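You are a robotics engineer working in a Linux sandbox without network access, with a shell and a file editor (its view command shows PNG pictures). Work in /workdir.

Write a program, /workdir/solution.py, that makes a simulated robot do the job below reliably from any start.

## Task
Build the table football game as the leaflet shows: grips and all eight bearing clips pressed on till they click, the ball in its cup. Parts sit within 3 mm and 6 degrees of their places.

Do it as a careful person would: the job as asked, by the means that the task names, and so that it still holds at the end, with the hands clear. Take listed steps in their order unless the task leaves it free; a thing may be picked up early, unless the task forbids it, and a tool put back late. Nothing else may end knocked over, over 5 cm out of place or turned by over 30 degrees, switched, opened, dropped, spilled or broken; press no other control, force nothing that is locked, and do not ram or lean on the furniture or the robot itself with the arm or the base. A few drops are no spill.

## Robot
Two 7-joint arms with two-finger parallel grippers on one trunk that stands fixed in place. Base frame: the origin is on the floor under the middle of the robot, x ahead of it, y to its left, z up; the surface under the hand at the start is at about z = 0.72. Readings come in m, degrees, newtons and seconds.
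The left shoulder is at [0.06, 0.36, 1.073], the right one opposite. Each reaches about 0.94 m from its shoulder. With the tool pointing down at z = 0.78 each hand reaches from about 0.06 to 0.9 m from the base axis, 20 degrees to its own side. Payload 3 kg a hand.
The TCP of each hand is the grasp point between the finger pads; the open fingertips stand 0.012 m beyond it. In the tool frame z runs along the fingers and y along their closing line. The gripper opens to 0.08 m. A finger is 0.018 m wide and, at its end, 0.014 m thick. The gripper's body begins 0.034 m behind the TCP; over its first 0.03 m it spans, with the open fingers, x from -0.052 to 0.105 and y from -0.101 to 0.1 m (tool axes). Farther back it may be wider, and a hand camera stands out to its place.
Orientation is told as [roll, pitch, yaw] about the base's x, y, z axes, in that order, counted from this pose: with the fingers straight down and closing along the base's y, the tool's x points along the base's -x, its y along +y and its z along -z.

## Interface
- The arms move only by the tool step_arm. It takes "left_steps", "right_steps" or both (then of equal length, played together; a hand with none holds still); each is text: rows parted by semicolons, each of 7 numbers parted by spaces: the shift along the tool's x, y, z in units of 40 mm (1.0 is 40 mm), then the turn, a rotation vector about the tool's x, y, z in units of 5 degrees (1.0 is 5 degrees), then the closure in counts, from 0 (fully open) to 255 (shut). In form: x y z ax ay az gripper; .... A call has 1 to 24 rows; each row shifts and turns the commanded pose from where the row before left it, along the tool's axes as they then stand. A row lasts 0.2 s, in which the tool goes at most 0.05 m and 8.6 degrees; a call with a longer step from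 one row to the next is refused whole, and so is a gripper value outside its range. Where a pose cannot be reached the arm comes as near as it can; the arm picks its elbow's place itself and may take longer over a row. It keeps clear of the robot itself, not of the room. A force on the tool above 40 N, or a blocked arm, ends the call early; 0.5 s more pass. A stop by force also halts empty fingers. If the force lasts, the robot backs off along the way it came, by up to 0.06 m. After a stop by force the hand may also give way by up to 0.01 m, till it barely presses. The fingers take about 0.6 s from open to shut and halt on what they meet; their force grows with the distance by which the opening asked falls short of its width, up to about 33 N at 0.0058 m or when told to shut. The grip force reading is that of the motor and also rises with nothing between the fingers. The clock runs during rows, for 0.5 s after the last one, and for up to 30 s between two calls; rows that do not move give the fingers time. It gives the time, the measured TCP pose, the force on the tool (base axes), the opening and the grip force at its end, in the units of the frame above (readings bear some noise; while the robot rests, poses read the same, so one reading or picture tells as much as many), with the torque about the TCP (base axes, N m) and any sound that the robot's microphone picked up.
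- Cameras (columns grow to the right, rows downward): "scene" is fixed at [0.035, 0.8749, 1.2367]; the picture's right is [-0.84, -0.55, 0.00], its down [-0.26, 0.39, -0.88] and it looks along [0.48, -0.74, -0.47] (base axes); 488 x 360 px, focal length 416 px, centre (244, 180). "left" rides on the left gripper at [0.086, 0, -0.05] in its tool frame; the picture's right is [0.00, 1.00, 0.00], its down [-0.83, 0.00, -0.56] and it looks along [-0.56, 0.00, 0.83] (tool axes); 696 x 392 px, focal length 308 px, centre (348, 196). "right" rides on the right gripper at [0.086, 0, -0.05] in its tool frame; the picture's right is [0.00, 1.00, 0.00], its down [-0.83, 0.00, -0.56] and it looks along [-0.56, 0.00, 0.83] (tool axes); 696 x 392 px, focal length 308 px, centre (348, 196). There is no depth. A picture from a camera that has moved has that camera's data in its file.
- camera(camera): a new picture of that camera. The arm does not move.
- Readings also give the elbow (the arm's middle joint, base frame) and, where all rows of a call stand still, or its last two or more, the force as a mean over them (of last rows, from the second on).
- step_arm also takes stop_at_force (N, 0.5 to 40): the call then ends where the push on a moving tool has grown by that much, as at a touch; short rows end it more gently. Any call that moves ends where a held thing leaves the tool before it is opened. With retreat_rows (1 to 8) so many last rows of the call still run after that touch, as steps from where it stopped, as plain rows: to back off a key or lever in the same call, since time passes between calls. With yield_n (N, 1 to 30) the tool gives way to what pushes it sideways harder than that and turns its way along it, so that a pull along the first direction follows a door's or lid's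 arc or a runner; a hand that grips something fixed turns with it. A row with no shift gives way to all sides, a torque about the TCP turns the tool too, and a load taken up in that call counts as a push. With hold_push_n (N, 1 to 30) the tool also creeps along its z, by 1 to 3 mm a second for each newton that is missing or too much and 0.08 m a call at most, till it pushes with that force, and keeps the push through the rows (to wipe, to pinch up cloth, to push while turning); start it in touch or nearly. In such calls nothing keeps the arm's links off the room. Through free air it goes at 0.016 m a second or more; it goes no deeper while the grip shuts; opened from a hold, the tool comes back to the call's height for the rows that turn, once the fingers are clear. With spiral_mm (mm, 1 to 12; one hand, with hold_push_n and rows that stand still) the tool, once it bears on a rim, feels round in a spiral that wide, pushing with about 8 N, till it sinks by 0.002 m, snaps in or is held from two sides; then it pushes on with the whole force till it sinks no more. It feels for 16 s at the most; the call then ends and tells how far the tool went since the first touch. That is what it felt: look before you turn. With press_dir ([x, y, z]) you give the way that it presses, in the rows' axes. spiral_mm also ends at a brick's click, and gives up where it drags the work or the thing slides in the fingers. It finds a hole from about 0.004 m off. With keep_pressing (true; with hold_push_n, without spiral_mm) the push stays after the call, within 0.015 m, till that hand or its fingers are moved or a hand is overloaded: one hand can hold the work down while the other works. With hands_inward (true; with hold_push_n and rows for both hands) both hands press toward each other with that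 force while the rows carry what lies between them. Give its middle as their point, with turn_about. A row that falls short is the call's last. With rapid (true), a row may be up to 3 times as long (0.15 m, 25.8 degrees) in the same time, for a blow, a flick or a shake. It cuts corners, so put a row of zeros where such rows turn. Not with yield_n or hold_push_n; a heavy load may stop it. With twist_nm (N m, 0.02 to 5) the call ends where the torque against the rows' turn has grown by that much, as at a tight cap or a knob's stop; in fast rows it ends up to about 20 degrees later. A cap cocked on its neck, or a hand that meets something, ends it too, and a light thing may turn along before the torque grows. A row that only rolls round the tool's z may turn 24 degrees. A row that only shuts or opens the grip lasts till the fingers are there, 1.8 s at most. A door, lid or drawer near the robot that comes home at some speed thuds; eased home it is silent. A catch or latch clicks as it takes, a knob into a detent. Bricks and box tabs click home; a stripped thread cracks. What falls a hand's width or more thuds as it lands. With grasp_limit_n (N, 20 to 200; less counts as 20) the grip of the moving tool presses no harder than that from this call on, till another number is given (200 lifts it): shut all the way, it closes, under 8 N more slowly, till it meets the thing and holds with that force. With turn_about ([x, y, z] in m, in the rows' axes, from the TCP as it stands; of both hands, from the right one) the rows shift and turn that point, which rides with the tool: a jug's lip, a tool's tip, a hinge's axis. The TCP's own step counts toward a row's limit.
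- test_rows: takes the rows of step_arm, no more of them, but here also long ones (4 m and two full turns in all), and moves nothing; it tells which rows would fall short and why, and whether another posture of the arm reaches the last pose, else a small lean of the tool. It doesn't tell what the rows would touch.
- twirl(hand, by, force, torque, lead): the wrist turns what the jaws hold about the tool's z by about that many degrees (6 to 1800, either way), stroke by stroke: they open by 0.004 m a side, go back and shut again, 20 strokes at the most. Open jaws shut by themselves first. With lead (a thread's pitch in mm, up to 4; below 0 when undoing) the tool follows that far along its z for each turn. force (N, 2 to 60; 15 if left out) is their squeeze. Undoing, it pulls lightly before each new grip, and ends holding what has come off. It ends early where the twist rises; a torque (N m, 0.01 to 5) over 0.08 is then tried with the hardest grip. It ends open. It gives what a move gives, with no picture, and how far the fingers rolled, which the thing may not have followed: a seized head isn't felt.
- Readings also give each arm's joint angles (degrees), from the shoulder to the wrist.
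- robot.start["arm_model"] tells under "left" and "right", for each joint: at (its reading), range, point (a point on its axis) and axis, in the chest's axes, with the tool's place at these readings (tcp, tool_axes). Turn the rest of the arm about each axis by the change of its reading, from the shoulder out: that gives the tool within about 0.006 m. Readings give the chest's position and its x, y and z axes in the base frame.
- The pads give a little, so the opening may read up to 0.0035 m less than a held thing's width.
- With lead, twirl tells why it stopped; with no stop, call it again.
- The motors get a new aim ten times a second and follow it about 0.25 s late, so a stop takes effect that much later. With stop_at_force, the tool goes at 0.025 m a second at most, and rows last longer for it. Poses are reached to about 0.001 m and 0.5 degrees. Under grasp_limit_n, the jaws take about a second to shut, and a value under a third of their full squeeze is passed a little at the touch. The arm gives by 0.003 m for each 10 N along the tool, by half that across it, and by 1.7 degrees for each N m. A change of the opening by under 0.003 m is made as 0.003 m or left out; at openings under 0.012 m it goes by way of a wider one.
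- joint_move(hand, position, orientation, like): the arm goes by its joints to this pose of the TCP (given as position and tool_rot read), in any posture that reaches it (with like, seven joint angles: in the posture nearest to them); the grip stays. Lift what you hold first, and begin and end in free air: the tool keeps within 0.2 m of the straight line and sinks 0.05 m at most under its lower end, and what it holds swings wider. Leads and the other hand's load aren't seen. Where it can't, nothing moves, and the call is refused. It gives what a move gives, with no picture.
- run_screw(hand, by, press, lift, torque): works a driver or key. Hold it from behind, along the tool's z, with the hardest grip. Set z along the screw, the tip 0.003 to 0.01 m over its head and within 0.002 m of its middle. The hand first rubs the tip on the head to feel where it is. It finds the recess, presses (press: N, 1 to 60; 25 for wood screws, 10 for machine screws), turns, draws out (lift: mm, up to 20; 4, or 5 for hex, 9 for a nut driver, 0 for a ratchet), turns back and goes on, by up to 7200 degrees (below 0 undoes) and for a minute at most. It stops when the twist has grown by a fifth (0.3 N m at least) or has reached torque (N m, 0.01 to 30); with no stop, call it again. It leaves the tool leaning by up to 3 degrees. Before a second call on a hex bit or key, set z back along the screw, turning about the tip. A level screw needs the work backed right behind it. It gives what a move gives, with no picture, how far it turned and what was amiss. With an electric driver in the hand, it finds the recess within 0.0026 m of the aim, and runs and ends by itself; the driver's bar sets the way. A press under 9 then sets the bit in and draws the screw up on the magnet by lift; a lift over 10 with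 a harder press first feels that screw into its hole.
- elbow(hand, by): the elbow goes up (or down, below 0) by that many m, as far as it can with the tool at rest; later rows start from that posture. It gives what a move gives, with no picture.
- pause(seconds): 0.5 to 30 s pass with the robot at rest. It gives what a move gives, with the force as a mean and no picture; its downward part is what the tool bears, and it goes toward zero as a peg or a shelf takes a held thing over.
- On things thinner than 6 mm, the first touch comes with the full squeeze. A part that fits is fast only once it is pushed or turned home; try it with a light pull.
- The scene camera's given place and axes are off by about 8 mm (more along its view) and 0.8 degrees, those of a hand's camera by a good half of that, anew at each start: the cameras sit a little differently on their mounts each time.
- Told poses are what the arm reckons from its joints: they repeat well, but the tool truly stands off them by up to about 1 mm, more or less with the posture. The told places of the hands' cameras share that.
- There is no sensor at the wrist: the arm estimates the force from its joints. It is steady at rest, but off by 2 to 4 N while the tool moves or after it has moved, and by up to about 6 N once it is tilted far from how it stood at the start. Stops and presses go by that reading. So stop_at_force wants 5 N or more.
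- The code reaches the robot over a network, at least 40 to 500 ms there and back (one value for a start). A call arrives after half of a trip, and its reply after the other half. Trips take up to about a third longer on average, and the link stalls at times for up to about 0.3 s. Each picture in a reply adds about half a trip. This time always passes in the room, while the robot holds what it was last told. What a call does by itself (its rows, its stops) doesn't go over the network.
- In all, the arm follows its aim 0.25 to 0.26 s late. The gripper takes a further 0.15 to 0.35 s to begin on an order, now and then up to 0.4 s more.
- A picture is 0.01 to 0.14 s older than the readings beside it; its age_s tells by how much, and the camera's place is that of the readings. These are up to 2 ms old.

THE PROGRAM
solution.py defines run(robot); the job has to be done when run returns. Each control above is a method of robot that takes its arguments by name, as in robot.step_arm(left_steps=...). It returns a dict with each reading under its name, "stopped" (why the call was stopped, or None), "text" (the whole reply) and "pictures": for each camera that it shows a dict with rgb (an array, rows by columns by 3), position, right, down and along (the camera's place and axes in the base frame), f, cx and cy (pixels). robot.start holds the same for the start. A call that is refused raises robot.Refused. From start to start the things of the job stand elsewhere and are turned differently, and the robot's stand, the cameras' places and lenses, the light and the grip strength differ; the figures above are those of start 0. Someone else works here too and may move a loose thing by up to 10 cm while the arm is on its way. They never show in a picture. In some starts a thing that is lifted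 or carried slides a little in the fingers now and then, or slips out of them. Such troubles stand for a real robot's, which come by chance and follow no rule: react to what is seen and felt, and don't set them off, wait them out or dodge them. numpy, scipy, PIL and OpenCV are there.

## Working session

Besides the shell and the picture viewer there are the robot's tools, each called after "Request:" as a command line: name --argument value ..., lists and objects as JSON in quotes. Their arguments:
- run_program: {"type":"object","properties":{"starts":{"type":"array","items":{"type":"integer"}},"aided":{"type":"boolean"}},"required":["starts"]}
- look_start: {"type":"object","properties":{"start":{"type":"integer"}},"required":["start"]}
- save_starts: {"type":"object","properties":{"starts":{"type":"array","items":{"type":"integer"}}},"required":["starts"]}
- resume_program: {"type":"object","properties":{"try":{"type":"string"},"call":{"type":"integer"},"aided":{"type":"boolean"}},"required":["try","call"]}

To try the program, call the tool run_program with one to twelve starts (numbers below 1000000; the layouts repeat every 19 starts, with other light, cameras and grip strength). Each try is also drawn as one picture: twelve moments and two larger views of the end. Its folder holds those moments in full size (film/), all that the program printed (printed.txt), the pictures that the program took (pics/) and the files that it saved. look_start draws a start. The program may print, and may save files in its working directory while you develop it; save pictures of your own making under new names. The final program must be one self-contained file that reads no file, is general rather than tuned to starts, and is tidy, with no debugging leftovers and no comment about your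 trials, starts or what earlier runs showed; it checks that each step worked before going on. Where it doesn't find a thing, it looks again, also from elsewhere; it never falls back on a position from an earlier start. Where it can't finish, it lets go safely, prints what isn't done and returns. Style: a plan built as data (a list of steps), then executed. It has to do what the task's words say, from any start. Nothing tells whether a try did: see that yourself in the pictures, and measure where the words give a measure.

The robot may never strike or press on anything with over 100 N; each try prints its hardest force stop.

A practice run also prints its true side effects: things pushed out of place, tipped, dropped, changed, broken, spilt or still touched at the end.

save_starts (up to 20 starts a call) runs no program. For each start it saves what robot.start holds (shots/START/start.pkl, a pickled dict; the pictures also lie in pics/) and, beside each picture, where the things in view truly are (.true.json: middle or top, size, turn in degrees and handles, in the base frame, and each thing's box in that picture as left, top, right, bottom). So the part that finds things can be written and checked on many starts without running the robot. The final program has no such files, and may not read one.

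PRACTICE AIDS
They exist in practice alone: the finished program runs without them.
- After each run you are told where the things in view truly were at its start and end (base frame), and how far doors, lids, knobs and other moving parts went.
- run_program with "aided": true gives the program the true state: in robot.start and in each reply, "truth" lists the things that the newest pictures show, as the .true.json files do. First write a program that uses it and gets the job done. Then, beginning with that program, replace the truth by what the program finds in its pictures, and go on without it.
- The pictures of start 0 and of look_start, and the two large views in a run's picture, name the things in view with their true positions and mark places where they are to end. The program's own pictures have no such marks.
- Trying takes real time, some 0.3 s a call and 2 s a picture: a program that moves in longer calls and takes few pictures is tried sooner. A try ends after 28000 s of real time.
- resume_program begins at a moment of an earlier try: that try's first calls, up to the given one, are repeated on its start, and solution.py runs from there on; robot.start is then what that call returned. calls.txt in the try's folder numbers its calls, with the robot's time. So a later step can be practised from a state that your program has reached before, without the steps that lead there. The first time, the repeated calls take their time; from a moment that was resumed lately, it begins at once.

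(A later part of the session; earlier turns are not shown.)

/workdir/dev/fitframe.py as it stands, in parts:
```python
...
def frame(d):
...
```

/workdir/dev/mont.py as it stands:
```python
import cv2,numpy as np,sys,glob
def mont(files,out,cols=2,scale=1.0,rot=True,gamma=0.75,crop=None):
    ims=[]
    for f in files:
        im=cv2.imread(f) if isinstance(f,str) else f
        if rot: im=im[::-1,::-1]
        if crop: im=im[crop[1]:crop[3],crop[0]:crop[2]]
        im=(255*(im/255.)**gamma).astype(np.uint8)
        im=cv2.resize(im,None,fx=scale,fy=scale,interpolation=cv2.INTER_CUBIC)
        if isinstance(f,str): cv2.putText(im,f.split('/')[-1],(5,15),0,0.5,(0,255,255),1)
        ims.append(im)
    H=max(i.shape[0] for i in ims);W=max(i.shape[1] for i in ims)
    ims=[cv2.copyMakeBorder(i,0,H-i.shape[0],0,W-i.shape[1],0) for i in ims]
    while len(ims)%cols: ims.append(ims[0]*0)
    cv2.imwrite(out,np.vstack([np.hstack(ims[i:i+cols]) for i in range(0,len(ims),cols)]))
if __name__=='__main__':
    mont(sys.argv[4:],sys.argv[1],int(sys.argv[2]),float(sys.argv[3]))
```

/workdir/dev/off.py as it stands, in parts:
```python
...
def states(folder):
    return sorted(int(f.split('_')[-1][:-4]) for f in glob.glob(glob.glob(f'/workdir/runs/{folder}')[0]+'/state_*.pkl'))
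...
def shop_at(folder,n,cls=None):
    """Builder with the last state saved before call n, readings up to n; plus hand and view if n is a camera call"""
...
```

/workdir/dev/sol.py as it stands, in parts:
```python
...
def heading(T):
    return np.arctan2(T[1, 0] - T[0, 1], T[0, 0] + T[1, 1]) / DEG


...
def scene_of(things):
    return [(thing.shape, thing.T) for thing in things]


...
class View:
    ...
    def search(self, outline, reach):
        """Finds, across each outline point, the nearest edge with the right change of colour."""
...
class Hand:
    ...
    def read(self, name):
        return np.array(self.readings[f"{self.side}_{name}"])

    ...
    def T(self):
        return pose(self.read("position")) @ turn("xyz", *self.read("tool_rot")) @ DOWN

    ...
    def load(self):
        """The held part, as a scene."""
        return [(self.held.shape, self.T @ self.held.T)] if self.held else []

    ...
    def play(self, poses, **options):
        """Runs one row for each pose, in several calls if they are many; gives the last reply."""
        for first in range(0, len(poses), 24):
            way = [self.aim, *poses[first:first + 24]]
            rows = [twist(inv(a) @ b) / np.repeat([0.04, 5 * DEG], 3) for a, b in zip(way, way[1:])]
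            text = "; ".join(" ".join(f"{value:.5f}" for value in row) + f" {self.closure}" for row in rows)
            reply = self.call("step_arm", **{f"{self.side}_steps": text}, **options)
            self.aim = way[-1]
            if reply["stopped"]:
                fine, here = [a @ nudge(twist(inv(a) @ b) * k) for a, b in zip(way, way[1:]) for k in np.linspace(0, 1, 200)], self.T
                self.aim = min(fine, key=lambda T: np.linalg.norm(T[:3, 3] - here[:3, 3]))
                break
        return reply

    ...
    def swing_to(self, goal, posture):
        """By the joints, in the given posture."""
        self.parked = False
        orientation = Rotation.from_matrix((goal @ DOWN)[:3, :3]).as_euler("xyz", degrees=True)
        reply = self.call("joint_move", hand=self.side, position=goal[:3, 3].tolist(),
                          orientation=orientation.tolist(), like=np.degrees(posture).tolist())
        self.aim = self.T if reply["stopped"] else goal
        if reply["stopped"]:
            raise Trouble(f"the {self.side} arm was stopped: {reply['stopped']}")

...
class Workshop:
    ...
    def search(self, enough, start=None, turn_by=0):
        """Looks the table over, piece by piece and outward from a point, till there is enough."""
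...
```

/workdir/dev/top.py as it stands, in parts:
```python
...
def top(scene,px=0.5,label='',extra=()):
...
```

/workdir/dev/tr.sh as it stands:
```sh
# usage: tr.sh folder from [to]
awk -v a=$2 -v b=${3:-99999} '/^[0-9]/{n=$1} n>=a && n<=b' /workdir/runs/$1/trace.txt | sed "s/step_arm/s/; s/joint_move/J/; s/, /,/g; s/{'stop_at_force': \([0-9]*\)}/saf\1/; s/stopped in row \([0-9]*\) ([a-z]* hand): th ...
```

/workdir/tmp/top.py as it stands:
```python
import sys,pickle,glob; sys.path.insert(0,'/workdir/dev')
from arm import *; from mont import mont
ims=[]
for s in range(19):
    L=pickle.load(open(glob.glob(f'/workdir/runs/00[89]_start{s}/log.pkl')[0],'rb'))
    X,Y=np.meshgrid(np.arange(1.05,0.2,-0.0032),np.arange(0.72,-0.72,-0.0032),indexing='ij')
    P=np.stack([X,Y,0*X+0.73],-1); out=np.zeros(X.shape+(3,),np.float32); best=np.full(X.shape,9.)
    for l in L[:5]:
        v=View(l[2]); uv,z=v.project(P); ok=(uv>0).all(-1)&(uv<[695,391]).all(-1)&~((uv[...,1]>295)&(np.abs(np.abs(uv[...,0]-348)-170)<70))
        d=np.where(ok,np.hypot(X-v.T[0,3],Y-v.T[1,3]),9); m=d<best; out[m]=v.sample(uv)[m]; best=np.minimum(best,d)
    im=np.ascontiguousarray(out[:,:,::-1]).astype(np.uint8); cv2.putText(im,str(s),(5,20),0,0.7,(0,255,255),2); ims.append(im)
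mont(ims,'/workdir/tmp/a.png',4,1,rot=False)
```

```bash
cd /workdir; cat dev/parts/d_find.py
```

```text
# ---------------------------------------------------------------- finding things

FLAT = spread(xy=8, yaw=20)

# Per paint: the kinds that a blob of it may be, the blob's area in mm^2, and the maps that the scan uses.
BLOBS = [("wood", ["rack"], 3000, 40000),
         ("red", ["goal", "grip"], 400, 9000), ("blue", ["goal", "grip"], 400, 9000),
         ("black", ["clip", "ring"], 150, 3500), ("white", ["ball"], 100, 900)]
YAWS = {"frame": range(0, 360, 6), "rack": range(0, 180, 6), "ring": [0], "ball": [0], **dict.fromkeys(MEN, range(0, 180, 10))}
TWO_WAYS = {"goal", "grip", *MEN}


def blobs(view, colour, least, most, bridge=5):
    """Middle pixel and radius (m) of the patches of a colour map."""
    mask = cv2.morphologyEx((colour > 0.5).astype(np.uint8), cv2.MORPH_OPEN, np.ones((3, 3)))
    count, _, stats, middles = cv2.connectedComponentsWithStats(closed(mask, bridge))
    for middle, area in zip(middles[1:], stats[1:, cv2.CC_STAT_AREA]):
        depth = view.project(view.on_level(middle, TABLE + 0.015)[0])[1]
        area *= (depth / view.f / MM) ** 2
        if depth < 0.65 and least < area < most:
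            yield middle, np.sqrt(area / np.pi) * MM


def best_guesses(view, maps, pixel, radius, kind, team, rests=RESTS[:1], height=0.0):
    """The three poses of one kind of thing that cover a blob best, if any does; its middle is at least at a height."""
    shape, guesses = model(kind, team), []
    for rest, yaw in product(rests, YAWS.get(kind, range(0, 180, 15))):
        T = shape.resting(turn("z", yaw) @ rest, (0, 0))
        middle = at(T, shape.middle)
        guesses.append(pose(view.on_level(pixel, max(middle[2], height))[0] - middle) @ T)
    reach, grain = (0.05, 0.002) if kind in MEN else (0.8 * radius, radius / 17)
    ranked = scan(view, maps, shape, guesses, reach, grain)
    ranked = scan(view, maps, shape, [T for _, T in ranked[:4]], reach / 4, grain)
    return [T for score, T in ranked[:3] if score > 0.25]


def find_frame(view, fitted=()):
    """The frame's pose in a picture, or None; fitted holds what is built in, in the frame's axes."""
    free = ~view.covered(view.hand)
    maps = {name: view.colours[name] * free for name in ("green", "red", "blue")}
    results = [fit([view], model("frame"), T, spread(10, 6, 0.6, 8), (16, 12, 8, 5, 3, 2),
                   [(thing.shape, T @ thing.T) for thing in fitted])
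               for pixel, radius in blobs(view, maps["green"], 3000, 60000, 15)
               for T in best_guesses(view, maps, pixel, 0.11, "frame", "")[:2]]
    best = max(results, key=lambda result: result.score, default=None)
    if best and best.score > 0.45 and best.count > 200:
        return levelled(best.T)
    return None


def identify(view, maps, pixel, radius, kind, team, others):
    """The best pose of one kind of thing at a blob."""
    tries = best_guesses(view, maps, pixel, radius, kind, team)
    if kind in TWO_WAYS:
        tries += [T @ turn("z", 180) for T in tries[:1]]
    reaches = (12, 8, 5, 3, 2) if radius > 0.04 else (5, 3, 2)
    results = [fit([view], model(kind, team), T, FLAT, reaches, others) for T in tries]
    return max((Thing(kind, team, result.T, result.score * min(1, result.count / 12)) for result in results),
               key=lambda thing: thing.score, default=Thing(kind, team, np.eye(4)))


def rods_in(rack, views, others):
    """The rods that lie in a rack."""
    for place in rack.T @ RACK_SLOTS:
        view = max(views, key=lambda view: len(view.outline(model("striker", "red"), place, others).points))
        fits = {name: fit([view], model(*name), place, spread(xy=4, z=1, yaw=1), (8, 5, 3, 2), others) for name in SLOTS}
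        name = max(fits, key=lambda name: likeness(view, model(*name), fits[name].T, others))
        rod = Thing(*name, fits[name].T)
        if confirm(rod, views, others) > 0.5:
            yield rod


def confirm(thing, views, others):
    """Refines a thing's pose, turns it the right way round and scores it, by the views that show it best."""
    views = [view for view in views if view.inside(view.project(thing.middle)[0], 10)]

    def fits(T):
        return [fit([view], thing.shape, T, spread(xy=3, yaw=4), (7, 4, 3, 2), others) for view in views]

    def weight(view, result):
        return evidence(view, Thing(thing.kind, thing.team, result.T), others)

    results = fits(thing.T)
    if thing.kind in TWO_WAYS:
        turned = fits(thing.T @ turn("z", 180))
        thing.lead += sum(weight(view, one) - weight(view, other)
                          for view, one, other in zip(views, results, turned) if max(one.score, other.score) > 0.45)
        if thing.lead < 0:
            thing.T, thing.lead, results = thing.T @ turn("z", 180), -thing.lead, turned
    results.sort(key=lambda result: -result.score * result.count ** 0.5)
    results = [result for result in results if result.count > 15][:4]
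    if results:
        thing.T, thing.score = results[0].T, np.mean([result.score for result in results])
    return thing.score


def find_things(views, known, wanted, witnesses=()):
    """New things of the wanted kinds; known is the scene so far, witnesses are further views."""
    found = []
    for (paint, kinds, least, most), view in product(BLOBS, views):
        kinds = [kind for kind in kinds if kind in wanted]
        if not kinds:
            continue
        others = known + scene_of(found)
        free = 1 - cv2.dilate(view.covered(others + view.hand).astype(np.float32), np.ones((5, 5)))
        maps = {paint: view.colours[paint] * free}
        team = paint if paint in ("red", "blue") else ""
        for pixel, radius in blobs(view, maps[paint], least, most):
            options = [identify(view, maps, pixel, radius, kind, team, others) for kind in kinds]
            options = [thing for thing in options if thing.score > 0.3 and not overlaps(thing, found)]
            for thing in options:
                confirm(thing, [*views, *witnesses], others)
            best = max(options, key=lambda thing: thing.score, default=None)
            if best and best.score > 0.5:
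                found.append(best)
                if best.kind == "rack":
                    found += rods_in(best, [*views, *witnesses], others + scene_of([best]))
    return found


# For parts that have fallen: the ways to lie that differ in outline, and the turns that leave the outline much alike.
LYING = {"goal": [[RESTS[k], turn("z", 180) @ RESTS[k]] for k in (0, 1, 3, 4, 5)], "clip": [[RESTS[k]] for k in (0, 3)],
         "grip": [[RESTS[k]] for k in (0, 1)], "ball": [RESTS[:1]],
         **dict.fromkeys(MEN, [[turn("yx", roll, tilt) for tilt in (0, 14, -14, 30, -30)] for roll in (0, 45, -45, 87, -87)])}
ALIKE = {"goal": [turn(axis, 180) for axis in "xyz"], "clip": [turn("x", angle) for angle in (90, 180, 270)],
         "ball": [], **dict.fromkeys(("grip", *MEN), [turn("z", 180)])}


def free_fit(views, kind, team, T, reaches, others):
    """A fit in all six directions; what then lies about flat on the table is taken to lie just so."""
    thing = Thing(kind, team, T)
    freedom = spread(6, 6, 0, 0) if kind == "ball" else spread(6, 6, 5, 8)
    thing.T = fit(views, thing.shape, T, freedom, reaches, others, pose(thing.middle)).T
    distance, angle = gap(thing.T @ pose(thing.shape.middle), thing.flat() @ pose(thing.shape.middle))
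    if kind not in MEN and distance < 0.005 and angle < 10:
        thing.T, freedom = thing.flat(), FLAT
    result = fit(views, thing.shape, thing.T, freedom, (3, 2), others, pose(thing.middle))
    thing.T, thing.score = result.T, result.score * min(1, result.count / 30)
    return thing


def find_fallen(views, known, kind, team, guess=None):
    """The likeliest part of one kind that lies in any way and maybe on top of something, or None; near a guess if there is one."""
    paint, options = team or {"clip": "black", "ball": "white"}[kind], []
    least, most = (60, 1500) if kind in MEN else next(sizes for name, _, *sizes in BLOBS if name == paint)
    maps = [{name: unexplained(view, known, name) for name in (paint, "black")[:1 + (kind in MEN)]} for view in views]
    heights = TABLE + np.arange(0.005, 0.11, 0.002)

    def near(points):
        return not guess or np.linalg.norm(points - guess.middle, axis=-1).min() < 0.015 + 0.4 * np.ptp(guess.shape.points)

    for view, own in zip(views, maps):
        for pixel, radius in blobs(view, own[paint], least, most):
            ray = np.vstack([view.on_level(pixel, height) for height in heights])
            if not near(ray) or any(np.linalg.norm(ray - thing.middle, axis=1).min() < max(radius, 0.05 * (kind in MEN))
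                                    and thing.score > 0.8 for thing in options):
                continue
            votes = sum(cv2.remap(cv2.GaussianBlur(other[paint], (0, 0), 0.5 * radius * view.f / view.project(ray[0])[1]),
                                  np.float32(witness.project(ray)[0][None]), None, cv2.INTER_LINEAR)[0]
                        for witness, other in zip(views, maps) if witness is not view)
            if np.max(votes) > 0.2:
                options += [free_fit(views, kind, team, T, (12, 8, 5, 3), known)
                            for rests, height in product(LYING[kind], (0, heights[votes.argmax()]))
                            for T in best_guesses(view, own, pixel, radius, kind, team, rests, height)[:1]]
    if guess:
        options.append(free_fit(views, kind, team, guess.T, (8, 5, 3), known))
    log('fallen options', sorted((round(float(t.score), 2) for t in options), reverse=True)[:8], len(options))  # DBG
    options = [thing for thing in options if thing.score > 0.4 and near(thing.middle)]
    if not options:
        return None
    best = max(options, key=lambda thing: thing.score ** 2 * max(1, sum(likeness(view, thing.shape, thing.T, known) for view in views)))
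    options = [best] + [free_fit(views, kind, team, best.T @ about(best.shape.middle, R), (5, 3), known) for R in ALIKE[kind]]
    weights = [sum(evidence(view, thing, known) for view in views) for thing in options]
    log('alike', [(t.rest, round(float(t.score), 2), round(float(w))) for t, w in zip(options, weights)])  # DBG
    best = options[np.argmax(weights)]
    best.lead = max(weights) - sorted([-np.inf, *weights])[-2]
    return best if best.score > 0.5 and (kind != "clip" or best.lead > 35 or not guess) else None


def unexplained(view, known, paint):
    """A paint's colour map without the lines of a goal's net; undecided where the known scene has that paint too."""
    taken = cv2.dilate(np.float32((view.painted(known) == PAINT[paint]) | view.covered(view.hand)), np.ones((7, 7)))
    return np.minimum(closed(view.colours[paint], 5), 1 - 0.7 * taken)


def evidence(view, thing, others):
    """A measure by which poses of much the same outline can be compared."""
    if thing.kind == "grip":
        return bore_evidence(view, thing.T, others)
    if thing.kind == "clip":
        result = fit([view], thing.shape, thing.T, spread(xy=1, yaw=1), (3, 2), others, creases=True)
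        return result.count * (2 * result.score - 1)
    net_line = 2 * MM * view.f / np.linalg.norm(view.eye - thing.middle)
    return likeness(view, thing.shape, thing.T, others, 1 + 2 * int(net_line) * (thing.kind == "goal"))


def find_edge(views, frame):
    """How far ahead the table begins: the line short of the frame across which the pictures change most."""
    xs, ys = np.meshgrid(np.arange(0.1, frame.T[0, 3] - 0.12, 0.002), np.arange(-0.5, 0.5, 0.01), indexing="ij")
    changes = []
    for view in views:
        pixels, depth = view.project(np.stack([xs, ys, 0 * xs + TABLE], -1))
        logs = np.where(((depth > 0.05) & view.inside(pixels))[..., None], np.log(view.sample(pixels) + 8), np.nan)
        changes.append(np.abs(logs[6:] - logs[:-6]).sum(2))
    changes = np.hstack(changes)
    strength = [np.nanmedian(row) if np.isfinite(row).sum() > 30 else 0 for row in changes]
    return xs[3 + np.argmax(strength), 0]


def overlaps(thing, things):
    radius = np.ptp(thing.shape.points, axis=0)[:2].min()
    return any(np.linalg.norm(thing.middle - other.middle) < 0.8 * radius for other in things)


def calibrate(views, T):
    """How a camera sits on its mount, the frame's pose, and the worst misfit, from views of the frame."""
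    x, slack = np.zeros(10), np.diag(spread(xy=0.25, z=0.25, tilt=0.04, yaw=0.04) ** 2)
    prior = np.r_[spread(5, 5, 0.5, 0.5), spread(20, 0.4, 0, 5)[[0, 1, 2, 5]]]

    def frame_pose(x):
        return pose(x[6:9]) @ T @ turn("z", x[9] / DEG)

    def misfits(x):
        for view, result in zip(views, results):
            expected = view.T @ inv(view.told @ nudge(x[:6])) @ frame_pose(x)
            miss = np.r_[expected[:3, 3] - result.T[:3, 3], twist(expected @ inv(result.T))[3:]]
            yield np.linalg.solve(np.linalg.cholesky(np.linalg.inv(result.information + np.eye(6)) + slack), miss)

    for reaches in ((20, 14, 10, 7, 5, 3), (5, 3, 2, 2)):
        for view in views:
            view.T = view.told @ nudge(x[:6])
        results = [fit([view], model("frame"), frame_pose(x), spread(6, 6, 0.6, 1), reaches) for view in views]
        x = least_squares(lambda x: np.concatenate([*misfits(x), x / prior]), x, loss="soft_l1", x_scale=prior).x
    worst = max(np.abs(miss).max() + 10 * (result.score < 0.45) for miss, result in zip(misfits(x), results))
    return nudge(x[:6]), frame_pose(x), worst


# What is printed on the leaflet: the kind of mark, mm up the board, mm across it, and its weight.
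PRINTS = [*(("line", up, np.linspace(-203, 203, 41), 1) for up in (11, 100, 189)),
          *(("line", up, np.linspace(-203, 203, 4), 2) for up in (33, 55, 78, 122, 144, 167)),
          ("green", 56, (3, -135), 40), ("green", 26, (108,), 20), ("green", 135, (135, 8, -134), 20)]


def find_leaflet(views, known):
    """The pose at which the leaflet's grid and its drawn pitches lie best on the pictures."""
    cell, back, reach = 0.004, 16, 64
    xs, ys = np.meshgrid(np.arange(0.55, 1.4, cell), np.arange(-0.5, 0.5, cell), indexing="ij")
    votes = np.zeros((len(PRINTS), *xs.shape))
    for view in views:
        free = cv2.erode(np.float32(~view.covered(known + view.hand)), np.ones((9, 9)))
        light = np.log(cv2.GaussianBlur(view.image.mean(2), (0, 0), 0.7) + 8)
        lines = ramp(cv2.morphologyEx(light, cv2.MORPH_BLACKHAT, np.ones((5, 5))), 0.03, 0.1)
        maps = {name: cv2.GaussianBlur(marks * free, (0, 0), blur) - cv2.GaussianBlur(marks * free, (0, 0), 4 * blur)
                for name, marks, blur in (("line", lines, 1.2), ("green", view.colours["green"], 6))}
        for row, (name, up, _, weight) in zip(votes, PRINTS):
            pixels = view.project(np.stack([xs, ys, 0 * xs + TABLE + 0.866 * up * MM], -1))[0].astype(np.float32)
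            row += weight * cv2.remap(maps[name], pixels, None, cv2.INTER_LINEAR)
    best = Thing("leaflet", "", np.eye(4), -np.inf)
    for yaw in range(-12, 13):
        total = 0
        for row, (_, up, places, _) in zip(votes, PRINTS):
            for across in places:
                i, j = np.round(at(turn("z", yaw), [0.5 * up * MM, across * MM, 0])[:2] / cell).astype(int) + [back, reach]
                total = total + row[i:i + len(xs) - reach - back, j:j + len(xs[0]) - 2 * reach]
        i, j = np.unravel_index(total.argmax(), total.shape)
        if total[i, j] > best.score:
            best.T, best.score = shift(xs[i + back, 0], ys[0, j + reach], TABLE) @ turn("z", yaw), total[i, j]
    return best
```

```bash
cd /workdir; awk '/## STEP 9 /{f=1} /## STEP 10 /{exit} f' runs/027_start135/trace.txt | grep -E "# (take|TROUBLE|examined|alike|fallen|set down|inspect|gone)|STEP" | cut -c1-170; python - <<'E'
import glob,re,collections
cnt=collections.Counter()
for path in sorted(glob.glob('/workdir/runs/02[5-7]*')):
    try: L=open(path+'/trace.txt').read().split('\n')
    except: continue
    for l in L:
        m=re.search(r'# load (\w+) .* w([\d.]+) .*tilt(\d+)',l)
        if m and m.group(1)=='clip': cnt[(round(int(m.group(3))/45)*45,m.group(2))]+=1
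print(sorted(cnt.items()))
E
```

```text
   ## STEP 9 press clip on the red keeper rod at the cup's wall cpu53 real635
   # take left  clip [0.4741, 0.345, 0.72] grasp [-0.0, 0.0, 16.0] 0.0 0.0
   # inspect clip 0.74 0 [-0.78, -0.11, -0.0, 0.0, 0.0, 23.5]
   # TROUBLE press clip on the red keeper rod at the cup's wall the clip does not go in
   # set down clip [0.46, 0.31, 0.72] 0.0
   # fallen options [0.88, 0.88, 0.88, 0.41, 0.41] 5
   # alike [(0, 0.88, 502), (1, 0.62, 238), (5, 0.68, 97), (2, 0.62, 197)]
   # examined ('clip', '') [0.46, 0.31, 0.729] 0 4 -> [0.4582, 0.3111, 0.729] 0 0.8786 264.1855 | bearing clip true[0.8, -1.1, 0.0] tilt0 h18
   # take left  clip [0.4577, 0.3107, 0.72] grasp [-0.0, 0.0, 16.0] 0.0 0.0
   # inspect clip 0.81 264 [-0.0451, 0.2306, 0.0, 0.0, 0.0, -0.1176]
   # TROUBLE press clip on the red keeper rod at the cup's wall TEST DROP clip
   # fallen options [0.76, 0.76, 0.76, 0.75, 0.74, 0.74, 0.74, 0.73] 90
   # alike [(3, 0.76, 16), (3, 0.7, 14), (3, 0.79, 26), (3, 0.53, -26)]
   # fallen options [0.66, 0.66, 0.5, 0.5, 0.42] 5
   # alike [(0, 0.66, 144), (1, 0.68, 211), (5, 0.58, -51), (2, 0.87, 330)]
   # examined ('clip', '') [0.4627, 0.13, 0.7294] 3 4 -> [0.4625, 0.1295, 0.7294] 2 0.8747 119.2101 | bearing clip true[0.5, -0.5, -0.4] tilt90 h19
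   # take left  clip [0.4687, 0.136, 0.7294] grasp [1.01, -8.45, 8.8] 1.24 11.0
   # inspect clip 0.74 119 [-0.01, 0.0, -0.54, -0.0, -12.49, -0.0]
   # set down clip [0.46, 0.301, 0.7294] 0.0
   # fallen options [0.92, 0.76, 0.76, 0.76, 0.76, 0.76, 0.76, 0.76] 17
   # alike [(2, 0.92, 396), (0, 0.76, 455), (1, 0.86, 328), (5, 0.71, 17)]
   # examined ('clip', '') [0.46, 0.31, 0.7294] 2 4 -> [0.4602, 0.3104, 0.729] 0 0.7557 59.0389 | bearing clip true[0.8, -0.4, -0.0] tilt90 h19
   # take left  clip [0.4602, 0.3104, 0.72] grasp [-0.0, 0.0, 16.0] 0.0 0.0
   # inspect clip 0.72 59 [0.34, 0.3, -0.0, -0.0, -0.0, 35.55]
   # TROUBLE press clip on the red keeper rod at the cup's wall the clip does not go in
   # set down clip [0.46, 0.31, 0.72] 0.0
   # fallen options [0.76, 0.76, 0.76, 0.76, 0.76, 0.76, 0.76, 0.76] 17
   # alike [(0, 0.76, 443), (1, 0.85, 335), (5, 0.71, 42), (2, 0.93, 388)]
   # examined ('clip', '') [0.46, 0.31, 0.729] 0 4 -> [0.4595, 0.3108, 0.729] 0 0.7574 54.3424 | bearing clip true[0.5, -0.8, -0.0] tilt90 h19
   # take right  clip [0.4599, 0.3114, 0.72] grasp [-0.0, 0.0, 16.0] 0.0 0.0
   # inspect clip 0.64 54 [1.07, -0.65, -0.0, 0.0, -0.0, 9.66]
   # TROUBLE press clip on the red keeper rod at the cup's wall the clip does not go in
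   # set down clip [0.42, 0.15, 0.72] -45.0
   # fallen options [0.69, 0.69, 0.69, 0.69, 0.69, 0.69, 0.69, 0.69] 17
   # alike [(0, 0.69, 277), (1, 0.87, 406), (5, 0.67, 19), (2, 0.75, 207)]
   # examined ('clip', '') [0.42, 0.15, 0.729] 0 4 -> [0.4179, 0.1514, 0.7294] 1 0.867 128.6336 | bearing clip true[1.1, -0.4, -0.4] tilt90 h19
   # take left  clip [0.4113, 0.1448, 0.7294] grasp [0.0, 6.1, 9.0] 0.0 0.0
   # inspect clip 0.71 129 [-0.03, -0.0, 0.91, -0.0, 3.45, -0.0]
   # set down clip [0.4836, 0.3436, 0.7294] 135.0
   # fallen options [0.85, 0.7, 0.7, 0.7, 0.7, 0.7, 0.7, 0.7] 17
   # alike [(1, 0.85, 402), (5, 0.64, 49), (2, 0.73, 192), (0, 0.7, 301)]
   # examined ('clip', '') [0.49, 0.35, 0.7294] 1 4 -> [0.4898, 0.3497, 0.7294] 1 0.8506 100.854 | bearing clip true[1.2, -0.7, -0.4] tilt90 h19
   # take left  clip [0.4834, 0.3434, 0.7294] grasp [-0.0, 9.1, 16.32] 2.74 0.0
   # inspect clip 0.98 101 [-0.15, -0.0, 0.66, 0.0, 7.12, 0.0]
   # set down clip [0.5719, 0.2819, 0.7227] -45.0
   # fallen options [0.81, 0.81, 0.81, 0.25, 0.25] 5
   # alike [(0, 0.81, 515), (1, 0.45, 227), (5, 0.54, 75), (2, 0.53, 107)]
   # examined ('clip', '') [0.57, 0.28, 0.7314] 0 4 -> [0.5705, 0.2815, 0.729] 0 0.8078 287.8199 | bearing clip true[0.5, -1.5, 0.0] tilt0 h18
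   # take left  clip [0.5705, 0.2815, 0.72] grasp [0.0, -0.0, 16.0] 0.0 0.0
   # inspect clip 0.73 288 [0.562, 0.1847, -0.0, 0.0, -0.0, -0.9237]
[((0, '18.2'), 29), ((0, '18.3'), 49), ((0, '18.4'), 173), ((0, '18.5'), 119), ((0, '18.6'), 34), ((0, '18.7'), 2), ((0, '25.0'), 1), ((0, '25.2'), 1), ((0, '25.4'), 7), ((0, '25.5'), 11), ((0, '25.6'), 4), ((0, '25.7'), 3), ((0, '25.8'), 2), ((0, '25.9'), 1), ((0, '29.3'), 1), ((0, '30.4'), 1), ((0, '31.0'), 1), ((0, '31.2'), 2), ((0, '31.3'), 1), ((90, '16.6'), 1), ((90, '16.9'), 4), ((90, '17.0'), 4), ((90, '17.2'), 1), ((90, '17.6'), 1), ((90, '17.7'), 1), ((90, '18.4'), 1), ((90, '18.5'), 1), ((90, '18.6'), 1), ((90, '18.9'), 2), ((90, '25.4'), 2), ((90, '25.5'), 8), ((90, '28.9'), 1), ((180, '18.3'), 1), ((180, '18.5'), 1), ((180, '25.2'), 1)]
```

```bash
cd /workdir; cat > dev/t_alike.py <<'E'
import glob,re,collections,numpy as np
rows=[]
for path in sorted(glob.glob('/workdir/runs/02[2-9]*')+glob.glob('/workdir/runs/03*')):
    try: L=open(path+'/trace.txt').read().split('\n')
    except: continue
    for a,b in zip(L,L[1:]):
        m=re.search(r"# examined \('clip'.*\| bearing clip true\[([^\]]*)\] tilt(\d+) h(\d+)",b)
        if m and '# alike' in a and np.linalg.norm(eval(m.group(1)))<5:
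            rows.append((path[-12:],eval(a.split('alike')[1]),int(m.group(2)),int(m.group(3))))
cls={0:0,1:90,2:90,3:90,4:90,5:180}
print(len(rows))
for name,key in dict(w=lambda o:o[2],s=lambda o:o[1],c300=lambda o:o[2]+300*o[1],c600=lambda o:o[2]+600*o[1],c1000=lambda o:o[2]+1000*o[1],c2000=lambda o:o[2]+2000*o[1]).items():
    bad=[r for r in rows if cls[max(r[1],key=key)[0]]!=round(r[2]/90)*90]
    leads=sorted(round(np.diff(sorted(map(key,r[1]))[-2:])[0],2) for r in rows if r not in bad and r[3]<22)
    print(name,len(bad),leads[:8]); 
    for r in bad: print('   ',r)
E
python dev/t_alike.py
```

```text
72
w 2 [np.int64(36), np.int64(42), np.int64(50), np.int64(73), np.int64(75), np.int64(101), np.int64(104), np.int64(119)]
    ('027_start135', [(2, 0.92, 396), (0, 0.76, 455), (1, 0.86, 328), (5, 0.71, 17)], 90, 19)
    ('027_start135', [(0, 0.76, 443), (1, 0.85, 335), (5, 0.71, 42), (2, 0.93, 388)], 90, 19)
s 0 [np.float64(0.04), np.float64(0.05), np.float64(0.06), np.float64(0.06), np.float64(0.06), np.float64(0.08), np.float64(0.09), np.float64(0.09)]
c300 2 [np.float64(63.0), np.float64(68.0), np.float64(69.0), np.float64(137.0), np.float64(142.0), np.float64(146.0), np.float64(156.0), np.float64(161.0)]
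    ('027_start135', [(2, 0.92, 396), (0, 0.76, 455), (1, 0.86, 328), (5, 0.71, 17)], 90, 19)
    ('027_start135', [(0, 0.76, 443), (1, 0.85, 335), (5, 0.71, 42), (2, 0.93, 388)], 90, 19)
c600 0 [np.float64(37.0), np.float64(47.0), np.float64(86.0), np.float64(90.0), np.float64(96.0), np.float64(170.0), np.float64(186.0), np.float64(191.0)]
c1000 0 [np.float64(101.0), np.float64(110.0), np.float64(115.0), np.float64(126.0), np.float64(132.0), np.float64(214.0), np.float64(226.0), np.float64(238.0)]
c2000 0 [np.float64(170.0), np.float64(188.0), np.float64(213.0), np.float64(216.0), np.float64(222.0), np.float64(307.0), np.float64(324.0), np.float64(326.0)]
```

```bash
cd /workdir; python - <<'E'
import glob,re,collections,numpy as np
cnt=collections.Counter(); pts=[]
for path in sorted(glob.glob('/workdir/runs/02[5-7]*')):
    try: L=open(path+'/trace.txt').read().split('\n')
    except: continue
    step=0; seq=[]
    for l in L:
        m=re.search(r'## STEP (\d+)',l)
        if m: step=int(m.group(1)); seq=[]
        m=re.search(r'# enter \(([^)]*)\) h([-\d.]+) \[([^\]]*)\]',l)
        if m and 9<=step<=16:
            cnt[round(float(m.group(2)))]+=1; seq.append((eval(m.group(1)),float(m.group(2)),eval(m.group(3))))
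        if '# pressed' in l and 9<=step<=16 and len(seq)>5: print(path[-12:],step,' '.join(f'{o}:{h}{np.round(p,1).tolist()}'.replace(' ','') for o,h,p in seq[-17:]))
print(sorted(cnt.items()))
E
```

```text
025_start103 11 (0,0):10.3[1.2,-0.4] (0,0.9):11.2[0.2,0.4] (0,-0.9):11.3[0.3,-0.7] (1.5,0):7.9[1.4,-0.3] (-1.5,0):11.2[-1.3,0.3] (1.5,0.9):11.1[1.1,1.1] (1.5,-0.9):2.0[1.0,-0.4]
025_start108 11 (0,0):11.6[-0.8,0.5] (0,0.9):11.3[-0.6,1.6] (0,-0.9):11.6[-0.7,-0.7] (1.5,0):10.6[1.5,0.2] (-1.5,0):11.2[-2.7,0.2] (1.5,0.9):10.9[1.1,0.4] (1.5,-0.9):10.0[1.5,-0.2] (-1.5,0.9):11.3[-1.6,1.3] (-1.5,-0.9):11.2[-2.1,-0.4] (0,1.8):11.1[-0.4,2.6] (0,-1.8):11.1[-0.4,-1.6] (2.9,0):1.8[2.3,0.0]
025_start110 11 (0,0):11.0[-0.6,0.2] (0,0.9):11.1[-0.6,1.2] (0,-0.9):11.0[0.0,-0.7] (1.5,0):10.4[1.4,-0.1] (-1.5,0):11.0[-1.7,0.1] (1.5,0.9):9.7[2.1,1.6] (1.5,-0.9):11.0[0.7,-0.4] (-1.5,0.9):10.9[-2.3,0.9] (-1.5,-0.9):10.9[-1.9,-0.9] (0,1.8):11.0[-0.7,2.0] (0,-1.8):10.8[-0.2,-1.9] (2.9,0):1.4[2.9,0.6]
026_start113 11 (0,0):11.1[1.0,0.1] (0,0.9):11.1[0.4,0.7] (0,-0.9):11.1[0.5,-1.0] (1.5,0):11.1[2.3,-0.2] (-1.5,0):9.7[-1.2,-0.4] (1.5,0.9):11.1[3.1,0.5] (1.5,-0.9):11.2[3.2,-1.2] (-1.5,0.9):10.9[0.1,-0.1] (-1.5,-0.9):10.8[0.2,-0.5] (0,1.8):11.2[2.2,1.4] (0,-1.8):11.1[1.8,-2.3] (2.9,0):11.1[4.9,-0.6] (-2.9,0):1.8[-1.0,-0.1]
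026_start115 16 (0,0):11.4[0.2,-0.4] (0,0.9):11.4[0.2,0.7] (0,-0.9):11.1[0.1,-0.5] (1.5,0):11.2[1.0,0.2] (-1.5,0):10.1[-1.4,0.1] (1.5,0.9):11.2[1.4,1.5] (1.5,-0.9):10.8[0.6,0.0] (-1.5,0.9):1.7[-2.3,1.1]
026_start118 9 (0,0):11.5[-0.6,0.6] (0,0.9):11.7[-0.6,1.1] (0,-0.9):11.4[-0.4,-0.4] (1.5,0):10.0[1.5,0.5] (-1.5,0):11.5[-2.0,0.1] (1.5,0.9):10.1[1.4,0.9] (1.5,-0.9):2.2[1.7,-0.5]
026_start120 15 (0,0):11.2[0.1,0.2] (0,0.9):11.3[-0.9,1.1] (0,-0.9):11.1[-0.1,-0.4] (1.5,0):11.1[1.1,0.5] (-1.5,0):9.8[-1.8,-0.5] (1.5,0.9):11.4[0.9,1.1] (1.5,-0.9):11.2[1.4,-0.7] (-1.5,0.9):11.1[-1.9,1.4] (-1.5,-0.9):9.9[-2.0,-0.8] (0,1.8):11.1[-0.6,2.0] (0,-1.8):11.1[0.2,-1.2] (2.9,0):10.9[2.8,0.2] (-2.9,0):11.4[-3.9,0.5] (1.5,1.8):11.2[0.8,2.1] (1.5,-1.8):11.3[1.2,-1.0] (-1.5,1.8):11.2[-2.4,2.4] (-1.5,-1.8):1.8[-1.8,-1.2]
026_start121 9 (0,0):11.8[0.3,-0.5] (0,0.9):11.7[1.0,0.4] (0,-0.9):11.9[0.7,-1.4] (1.5,0):11.6[1.8,-0.7] (-1.5,0):10.4[-1.3,0.4] (1.5,0.9):11.6[2.2,0.4] (1.5,-0.9):11.5[1.8,-1.3] (-1.5,0.9):2.2[-1.1,0.6]
026_start121 10 (0,0):12.0[0.2,-0.1] (0,0.9):12.0[0.3,1.4] (0,-0.9):11.9[0.3,-0.9] (1.5,0):11.9[1.5,-0.1] (-1.5,0):10.9[-1.1,0.3] (1.5,0.9):12.0[1.8,0.9] (1.5,-0.9):11.8[1.7,-0.7] (-1.5,0.9):2.5[-1.6,1.3]
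026_start122 11 (0,0):10.3[-0.1,0.6] (0,0.9):10.5[-0.4,0.7] (0,-0.9):10.5[-0.1,-0.2] (1.5,0):7.5[1.0,-0.1] (-1.5,0):10.5[-2.1,0.1] (1.5,0.9):10.3[1.2,1.1] (1.5,-0.9):1.2[1.3,-0.6]
027_start128 9 (0,0):11.3[-0.4,0.2] (0,0.9):11.2[-0.2,1.4] (0,-0.9):11.3[0.1,-0.2] (1.5,0):9.9[1.2,0.2] (-1.5,0):11.4[-1.7,0.3] (1.5,0.9):9.8[1.3,0.6] (1.5,-0.9):1.8[1.2,-0.7]
027_start128 13 (0,0):11.6[-0.6,-0.5] (0,0.9):11.5[-0.6,0.2] (0,-0.9):11.5[-0.1,-1.1] (1.5,0):10.6[1.4,-0.4] (-1.5,0):11.7[-2.0,-0.4] (1.5,0.9):2.1[1.7,0.7]
027_start132 11 (0,0):10.5[0.3,0.1] (0,0.9):10.6[0.3,1.1] (0,-0.9):10.6[-0.1,-1.2] (1.5,0):10.6[1.6,0.1] (-1.5,0):10.6[-1.9,-0.2] (1.5,0.9):10.4[0.9,0.5] (1.5,-0.9):10.4[1.2,-1.1] (-1.5,0.9):1.1[-1.7,1.1]
027_start135 9 (0,0.9):12.0[-0.1,1.5] (0,-0.9):12.0[0.7,-0.4] (1.5,0):12.0[2.2,0.8] (-1.5,0):11.7[-1.3,0.7] (1.5,0.9):11.8[1.4,1.8] (1.5,-0.9):11.8[1.8,0.0] (-1.5,0.9):11.8[-1.3,1.5] (-1.5,-0.9):11.9[-1.5,0.0] (0,1.8):11.7[-0.2,2.1] (0,-1.8):11.8[-0.4,-1.2] (2.9,0):11.7[3.6,0.3] (-2.9,0):11.7[-2.6,0.2] (1.5,1.8):11.6[1.3,2.2] (1.5,-1.8):11.8[2.0,-1.2] (-1.5,1.8):11.6[-1.5,2.1] (-1.5,-1.8):11.7[-1.2,-1.3] (0,0):2.5[0.1,0.3]
[(1, 28), (2, 232), (3, 17), (4, 2), (7, 1), (8, 2), (9, 12), (10, 112), (11, 186), (12, 87)]
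```

```bash
cd /workdir; ls runs/027_start125/pics | grep -E "^2[56]"; python - <<'E'
import sys; sys.path.insert(0,'dev')
from off import *
shop,hand,view=shop_at('027_start125',253)
print(shop.edge, shop.frame.T[:3,3], heading(shop.frame.T))
for t in shop.things: print(t.name,t.middle,round(heading(t.T)))
E
sh dev/tr.sh 027_start126 0 3000 170 | grep -E "TROUBLE|thud|ball" | cut -c1-190 | head -50
```

```text
253_right.json
253_right.png
262_right.json
262_right.png
266_right.json
266_right.png
0.40200000000000025 [ 0.598 -0.041  0.72 ] 178.16395075780798
('striker', 'blue') [0.691 0.296 0.775] 0
('keeper', 'blue') [0.751 0.296 0.775] 1
('striker', 'red') [ 0.751 -0.375  0.775] 180
('keeper', 'red') [ 0.691 -0.375  0.775] 180
('rack', '') [ 0.721 -0.376  0.749] 0
('rack', '') [0.721 0.296 0.749] 180
('leaflet', '') [0.919 0.061 0.854] 1
('grip', 'red') [ 0.6   -0.287  0.73 ] 152
('clip', '') [0.503 0.162 0.729] 150
('goal', 'blue') [0.52  0.278 0.744] 164
('clip', '') [ 0.521 -0.292  0.729] 52
('grip', 'red') [ 0.609 -0.435  0.73 ] 149
('grip', 'blue') [0.6   0.332 0.73 ] 13
('ring', '') [0.506 0.386 0.724] 0
('clip', '') [ 0.468 -0.325  0.729] 1
('clip', '') [0.453 0.334 0.729] 60
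('clip', '') [0.474 0.435 0.729] 73
('grip', 'blue') [0.56 0.42 0.73] 45
('ball', '') [0.46 0.19 0.73] -91
('clip', '') [ 0.578 -0.353  0.729] 46
('clip', '') [0.622 0.251 0.729] 180
('clip', '') [ 0.51  -0.379  0.729] 90
   # take left  ball [0.4771,0.206,0.7299] grasp [-0.57,-2.94,5.6] 0.815 11.0
   # inspect ball 0.98 0 [-0.06,0.24,0.0,0.0,0.0,9.38]
   # load ball [0.92,0.9,0.92,0.16,0.13] 80 w18.5 [-0.6676,-0.1194,-0.0001] true[-1.1,-1.2,0.1] tilt0
   # set down ball [0.4,0.28,0.7299] 45.0
   # inspect ball 0.97 0 [0.58,0.11,0.0,-0.0,0.0,13.1]
   # TROUBLE lay red keeper TEST DROP keeper
   # TROUBLE lay blue keeper TEST DROP keeper
447 s  t898.9 r p[477.8,-156.8,879.7] r[-8.4,-0.2,45.4] F[-0.2,-1.1,0.8] w80.1  heard=thud
   # TROUBLE press clip on the red keeper rod at the cup's wall TEST DROP clip
   # TROUBLE press clip on the red keeper rod at the cup's wall the left hand fell short by 192 mm (None)
   # TROUBLE press clip on the blue striker rod at the cup's wall TEST DROP clip
   # TROUBLE press clip on the blue striker rod at the cup's wall the left hand fell short by 192 mm (None)
921 s  t1672.9 l p[452.4,261.8,880.3] r[8.6,32.6,-134.9] F[-0.7,-3.0,-0.8] w79.6  heard=thud
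922 s  t1674.5 l p[452.4,261.9,880.3] r[8.6,32.6,-134.9] F[-0.5,-3.0,-0.8] w0.0  heard=thud
   # TROUBLE press clip on the blue striker rod at the wall without the cup TEST DROP clip
923 s  t1676.0 l p[452.4,261.9,880.3] r[8.6,32.6,-134.9] F[-0.6,-3.0,-0.8] w8.1  heard=thud
   # gone ball [0.4028,0.2842,0.7299] 0.0417
   ## STEP 25 place ball cpu354 real3598
   # noted ball:0.54@557,696(no)
   # TROUBLE place ball no ball is to be seen
   # examined ('ball','') [0.3413,-0.0638,0.829] 0 4 ->
   # TROUBLE place ball no ball is to be seen
   # noted ball:0.51@556,694(no)
   # TROUBLE place ball no ball is to be seen
   # noted ball:0.56@574,698(no)
   # TROUBLE place ball no ball is to be seen
   # noted ball:0.57@1252,-455(no)
   # TROUBLE place ball no ball is to be seen
   # noted ball:0.53@553,697(no)
   # TROUBLE place ball no ball is to be seen
```

```bash
cd /workdir; grep -n "fell short by 192" runs/027_start126/trace.txt | cut -c1-40; n=$(grep -n "fell short by 192" runs/027_start126/trace.txt | head -1 | cut -d: -f1); sed -n "$((n-12)),$((n+5))p" runs/027_start126/trace.txt | sed 's/step_arm/s/; s/joint_move/J/; s/, /,/g' | cut -c1-200; grep -h "fell short" runs/02[5-7]*/trace.txt | grep TROUBLE | grep -v "held thing" | cut -c1-170
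```

```text
634:   # TROUBLE press clip on the red k
938:   # TROUBLE press clip on the blue 
470 camera right
   # fallen options [0.89,0.77,0.77,0.77,0.77,0.43,0.43,0.36] 9
   # alike [(5,0.89,445),(2,0.72,35),(0,0.77,229),(1,0.73,193)]
   # examined ('clip','') [0.5032,-0.135,0.727] 5 4 -> [0.5035,-0.1346,0.729] 5 0.8924 216.5312 
   # noted 
   # take left  clip [0.3013,0.2028,0.72] grasp [0.38,0.95,17.85] 2.18 22.0
471 s  t943.6 r p[508.4,-155.3,869.6] r[0.0,14.1,-75.1] F[-0.1,-0.4,0.2] w80.1 
472 J  t946.8 r p[399.3,-539.9,1039.8] r[-0.2,-0.1,0.1] F[0.9,-0.4,-1.1] w80.1 
473 s  t948.0 r p[399.6,-539.7,1039.8] r[-0.2,-0.1,0.0] F[0.8,-0.4,-1.1] w80.1 
474 s  t949.6 l p[399.6,540.2,1095.3] r[0.0,-0.1,0.0] F[-1.3,-1.0,-0.3] w79.6 
475 J  t953.2 l p[300.0,202.8,1095.4] r[-0.1,20.0,161.0] F[2.4,-1.3,1.5] w79.6 
476 s  t954.7 l p[300.4,203.2,1021.8] r[0.0,19.9,161.1] F[-1.5,-1.0,1.2] w79.6 
   # TROUBLE press clip on the red keeper rod at the cup's wall the left hand fell short by 192 mm (None)
477 s  t955.5 l p[300.6,203.5,1021.7] r[0.0,19.9,161.2] F[-1.0,-1.1,0.8] w79.6 
478 J  t958.4 l p[300.2,178.7,932.8] r[0.3,29.1,-89.7] F[-0.6,-1.1,-0.3] w79.6 
479 s  t959.6 l p[300.1,179.2,933.1] r[0.3,29.0,-89.8] F[-0.6,-1.1,-0.7] w79.6 
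480 camera left
481 J  t961.8 l p[324.3,203.3,932.5] r[0.1,29.1,0.3] F[-0.4,0.5,-1.3] w79.6 
   # TROUBLE press clip on the red keeper rod at the cup's wall the left hand fell short by 192 mm (None)
   # TROUBLE press clip on the blue striker rod at the cup's wall the left hand fell short by 192 mm (None)
   # TROUBLE make room the right hand fell short by 2 mm (stopped in row 1 (right hand): the force on the tool passed its limit at 87 N (the readings are from after the s
```

```bash
cd /workdir; cat dev/t_mc.py; cat dev/top.py | head -40; grep -l "# drag" runs/02[4-7]*/trace.txt; grep -h "# drag" runs/02[4-7]*/trace.txt
```

```text
"""offline: plans on surveyed worlds with perturbed estimates; arg: seeds [move]"""
import sys; sys.path.insert(0,'/workdir/dev')
from t_plan import *
import copy,re
def surveyed(n):
    for f in sorted(glob.glob('/workdir/runs/02[0-9]_*/trace.txt'))[::-1]:
        d=f.split('/')[-2]
        if int(d.split('start')[1])%19==n and states(d):
            st=pickle.load(open(f'/workdir/runs/{d}/state_{states(d)[0]}.pkl','rb'))
            if st['extra']==1: return st
class MC(Dry):
    def draw_along(s,*a): s.out+=' DRAG'
    def examine(s,t): pass
def one(a):
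    n,seed,move=a; st=surveyed(n); rng=np.random.default_rng(seed*100+n)
    class R: start=dict(st['readings']); Refused=Exception
    shop=MC(R); shop.__dict__.update(st['shop']); shop.edge=getattr(shop,'edge',0) or .25
    shop.things=[t for t in shop.things if t.kind=='leaflet' or (t.score>.6 and not(t.kind=='rack' and t.T[0,3]<.42))]
    for t in [shop.frame]+shop.things:
        s,a={'leaflet':(.007,1),'frame':(.0005,.2),'rack':(.001,.3),'keeper':(.001,.3),'striker':(.001,.3)}.get(t.kind,(.001,2))
        t.T=shift(*rng.normal(0,s,2))@about(t.middle,turn('z',rng.normal(0,a)))@t.T
    if move:
        for t in rng.choice([t for t in shop.things if t.kind in('clip','grip','goal','ball')],2,replace=False):
            rel=Relief(shop.scene(t))
            for _ in range(50):
                T=shift(*ring(rng.uniform(.03,.1),36)[rng.integers(36)])@about(t.middle,turn('z',rng.uniform(-30,30)))@t.T
                if rel.clearance(T[None],t.shape.points,20)[0]>-.001 and shop.edge+.03<T[0,3]<.86: t.T=T; break
    for step in PLAN:
        try:
            if step.action=='make_room': shop.make_room(step)
            if not step.kind: continue
            way=shop.fetch(step); way.hand.held=None; shop.built[step]=Thing(step.kind,step.team,seats(step)[0])
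        except Trouble as e: shop.out+=f' [{e}: {[np.round(t.middle[:2],2).tolist() for t in shop.stock((step.kind,step.team))]}]'
    return n,seed,shop.out
if __name__=='__main__':
    move=len(sys.argv)>2; moves=[]
    with Pool(2) as p:
        for n,seed,out in p.imap(one,[(n,s,move) for n in range(19) for s in range(int(sys.argv[1]))]):
            moves.append(out.count('<'))
            if '[' in out or 'DRAG' in out: print(n,seed,out,flush=True)
    print(len(moves),'plans, relays',np.mean(moves))
import sys; sys.path.insert(0,'/workdir/dev')
from off import *
def world(s):
    W=[Thing(*w) for w in pickle.load(open(f'/workdir/tmp/world{s}.pkl','rb'))]
    return [t for t in W if t.kind in('frame','leaflet','rack','keeper','striker') or (t.score>0.56 and abs(t.T[1,3])<0.6)]
def top(scene,px=0.5,label='',extra=()):
    im=np.full((int(800*px),int(1300*px),3),128,np.uint8)
    solids=[(at(T,s.points),s.paint) for sh,T in scene for s in sh.solids]
    def P(p): return np.round(np.c_[(0.65-p[:,1]),(1.0-p[:,0])]*1000*px*16).astype(np.int32)
    for p,c in sorted(solids,key=lambda a:a[0][:,2].max()):
        cv2.fillConvexPoly(im,cv2.convexHull(P(p)),tuple(RGB[c][::-1].tolist()),cv2.LINE_AA,4)
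    for p in extra: cv2.polylines(im,[P(p)],True,(0,255,255),1,cv2.LINE_AA,4)
    cv2.putText(im,label,(5,20),0,0.7,(0,255,255),2)
    return im
if __name__=='__main__':
    ims=[top(scene_of(world(s)),0.4,str(s)) for s in range(19)]
    mont(ims[:12],'/workdir/tmp/a.png',3,1,False,1)
    mont(ims[12:],'/workdir/tmp/b.png',3,1,False,1)
runs/024_start13/trace.txt
runs/024_start5/trace.txt
runs/025_start107/trace.txt
runs/025_start108/trace.txt
runs/026_start122/trace.txt
runs/027_start126/trace.txt
runs/027_start127/trace.txt
runs/027_start132/trace.txt
   # drag ('clip', '') [0.5069, 0.2097, 0.729] [0.04, 0.0, 0.0] 11
   # drag ('clip', '') [0.5489, 0.2631, 0.729] [-0.0346, -0.02, 0.0] 5
   # drag ('grip', 'red') [0.6203, -0.3602, 0.73] [-0.0346, 0.02, 0.0] 12
   # drag ('grip', 'blue') [0.5699, 0.331, 0.73] [-0.02, 0.0346, 0.0] 9
   # drag ('goal', 'blue') [0.6799, 0.1649, 0.7438] [0.02, 0.0346, 0.0] 10
   # drag ('goal', 'red') [0.8209, -0.1533, 0.7438] [-0.04, 0.0, 0.0] 6
   # drag ('clip', '') [0.3851, 0.1885, 0.729] [0.02, 0.0346, 0.0] 9
   # drag ('clip', '') [0.7012, -0.2561, 0.729] [0.04, 0.0, 0.0] 2
   # drag ('clip', '') [0.541, 0.1715, 0.729] [-0.04, 0.0, 0.0] 8
   # drag ('grip', 'blue') [0.4937, 0.2426, 0.73] [-0.0346, 0.02, 0.0] 7
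   # drag ('grip', 'blue') [0.5423, 0.2543, 0.73] [-0.0346, 0.02, 0.0] 5
   # drag ('goal', 'blue') [0.3838, 0.411, 0.7438] [0.02, -0.0346, 0.0] 7
   # drag ('goal', 'red') [0.4669, -0.2292, 0.7438] [-0.0, -0.04, 0.0] 12
   # drag ('clip', '') [0.4055, -0.1672, 0.729] [-0.0346, -0.02, 0.0] 12
   # drag ('clip', '') [0.4266, -0.2529, 0.729] [0.02, 0.0346, 0.0] 11
   # drag ('clip', '') [0.807, -0.1555, 0.729] [-0.0, -0.04, 0.0] 10
   # drag ('clip', '') [0.5848, 0.1931, 0.729] [0.0346, 0.02, 0.0] 6
   # drag ('clip', '') [0.5035, -0.1346, 0.729] [0.0346, -0.02, 0.0] 6
   # drag ('clip', '') [0.5371, -0.1552, 0.729] [-0.02, -0.0346, 0.0] 12
   # drag ('clip', '') [0.5173, -0.1895, 0.729] [-0.0346, -0.02, 0.0] 9
   # drag ('clip', '') [0.4268, -0.2532, 0.729] [0.02, 0.0346, 0.0] 11
   # drag ('grip', 'red') [0.5675, -0.14, 0.73] [0.02, -0.0346, 0.0] 4
   # drag ('grip', 'red') [0.5659, -0.1467, 0.73] [-0.0, -0.04, 0.0] 4
```

```bash
cd /workdir; export OMP_NUM_THREADS=1 OPENBLAS_NUM_THREADS=1; cat > /tmp/a.py <<'E'
import sys; sys.path.insert(0,'/workdir/dev')
from top import *
ims=[]
for f in ('027_start127','025_start107','026_start122','027_start132'):
    st=pickle.load(open(f'/workdir/runs/{f}/state_{states(f)[0]}.pkl','rb'))['shop']
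    im=top(scene_of(st['things']+[st['frame']]),0.6,f)
    for l in open(f'/workdir/runs/{f}/trace.txt'):
        if '# drag' in l:
            p=eval(l.split(') ')[1].split('] ')[0]+']'); cv2.circle(im,(int((.65-p[1])*600),int((1-p[0])*600)),14,(0,255,255),1)
    ims.append(im)
mont(ims,'/workdir/tmp/a.png',2,1,False,1)
E
python /tmp/a.py; for f in 026_start122 027_start132 027_start126; do grep -E "STEP|# drag|TROUBLE" runs/$f/trace.txt | grep -B1 drag | cut -c1-120; done
```

```text
   # TROUBLE make room the fingers did not shut on the clip as they should
   # drag ('clip', '') [0.807, -0.1555, 0.729] [-0.0, -0.04, 0.0] 10
   # TROUBLE press red grip on the red striker rod TEST DROP grip
   # drag ('grip', 'red') [0.5675, -0.14, 0.73] [0.02, -0.0346, 0.0] 4
   # drag ('grip', 'red') [0.5659, -0.1467, 0.73] [-0.0, -0.04, 0.0] 4
   # TROUBLE lay blue keeper TEST DROP keeper
   # drag ('clip', '') [0.5848, 0.1931, 0.729] [0.0346, 0.02, 0.0] 6
--
   # TROUBLE press clip on the red keeper rod at the cup's wall the left hand fell short by 192 mm (None)
   # drag ('clip', '') [0.5035, -0.1346, 0.729] [0.0346, -0.02, 0.0] 6
   # drag ('clip', '') [0.5371, -0.1552, 0.729] [-0.02, -0.0346, 0.0] 12
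   # drag ('clip', '') [0.5173, -0.1895, 0.729] [-0.0346, -0.02, 0.0] 9
```

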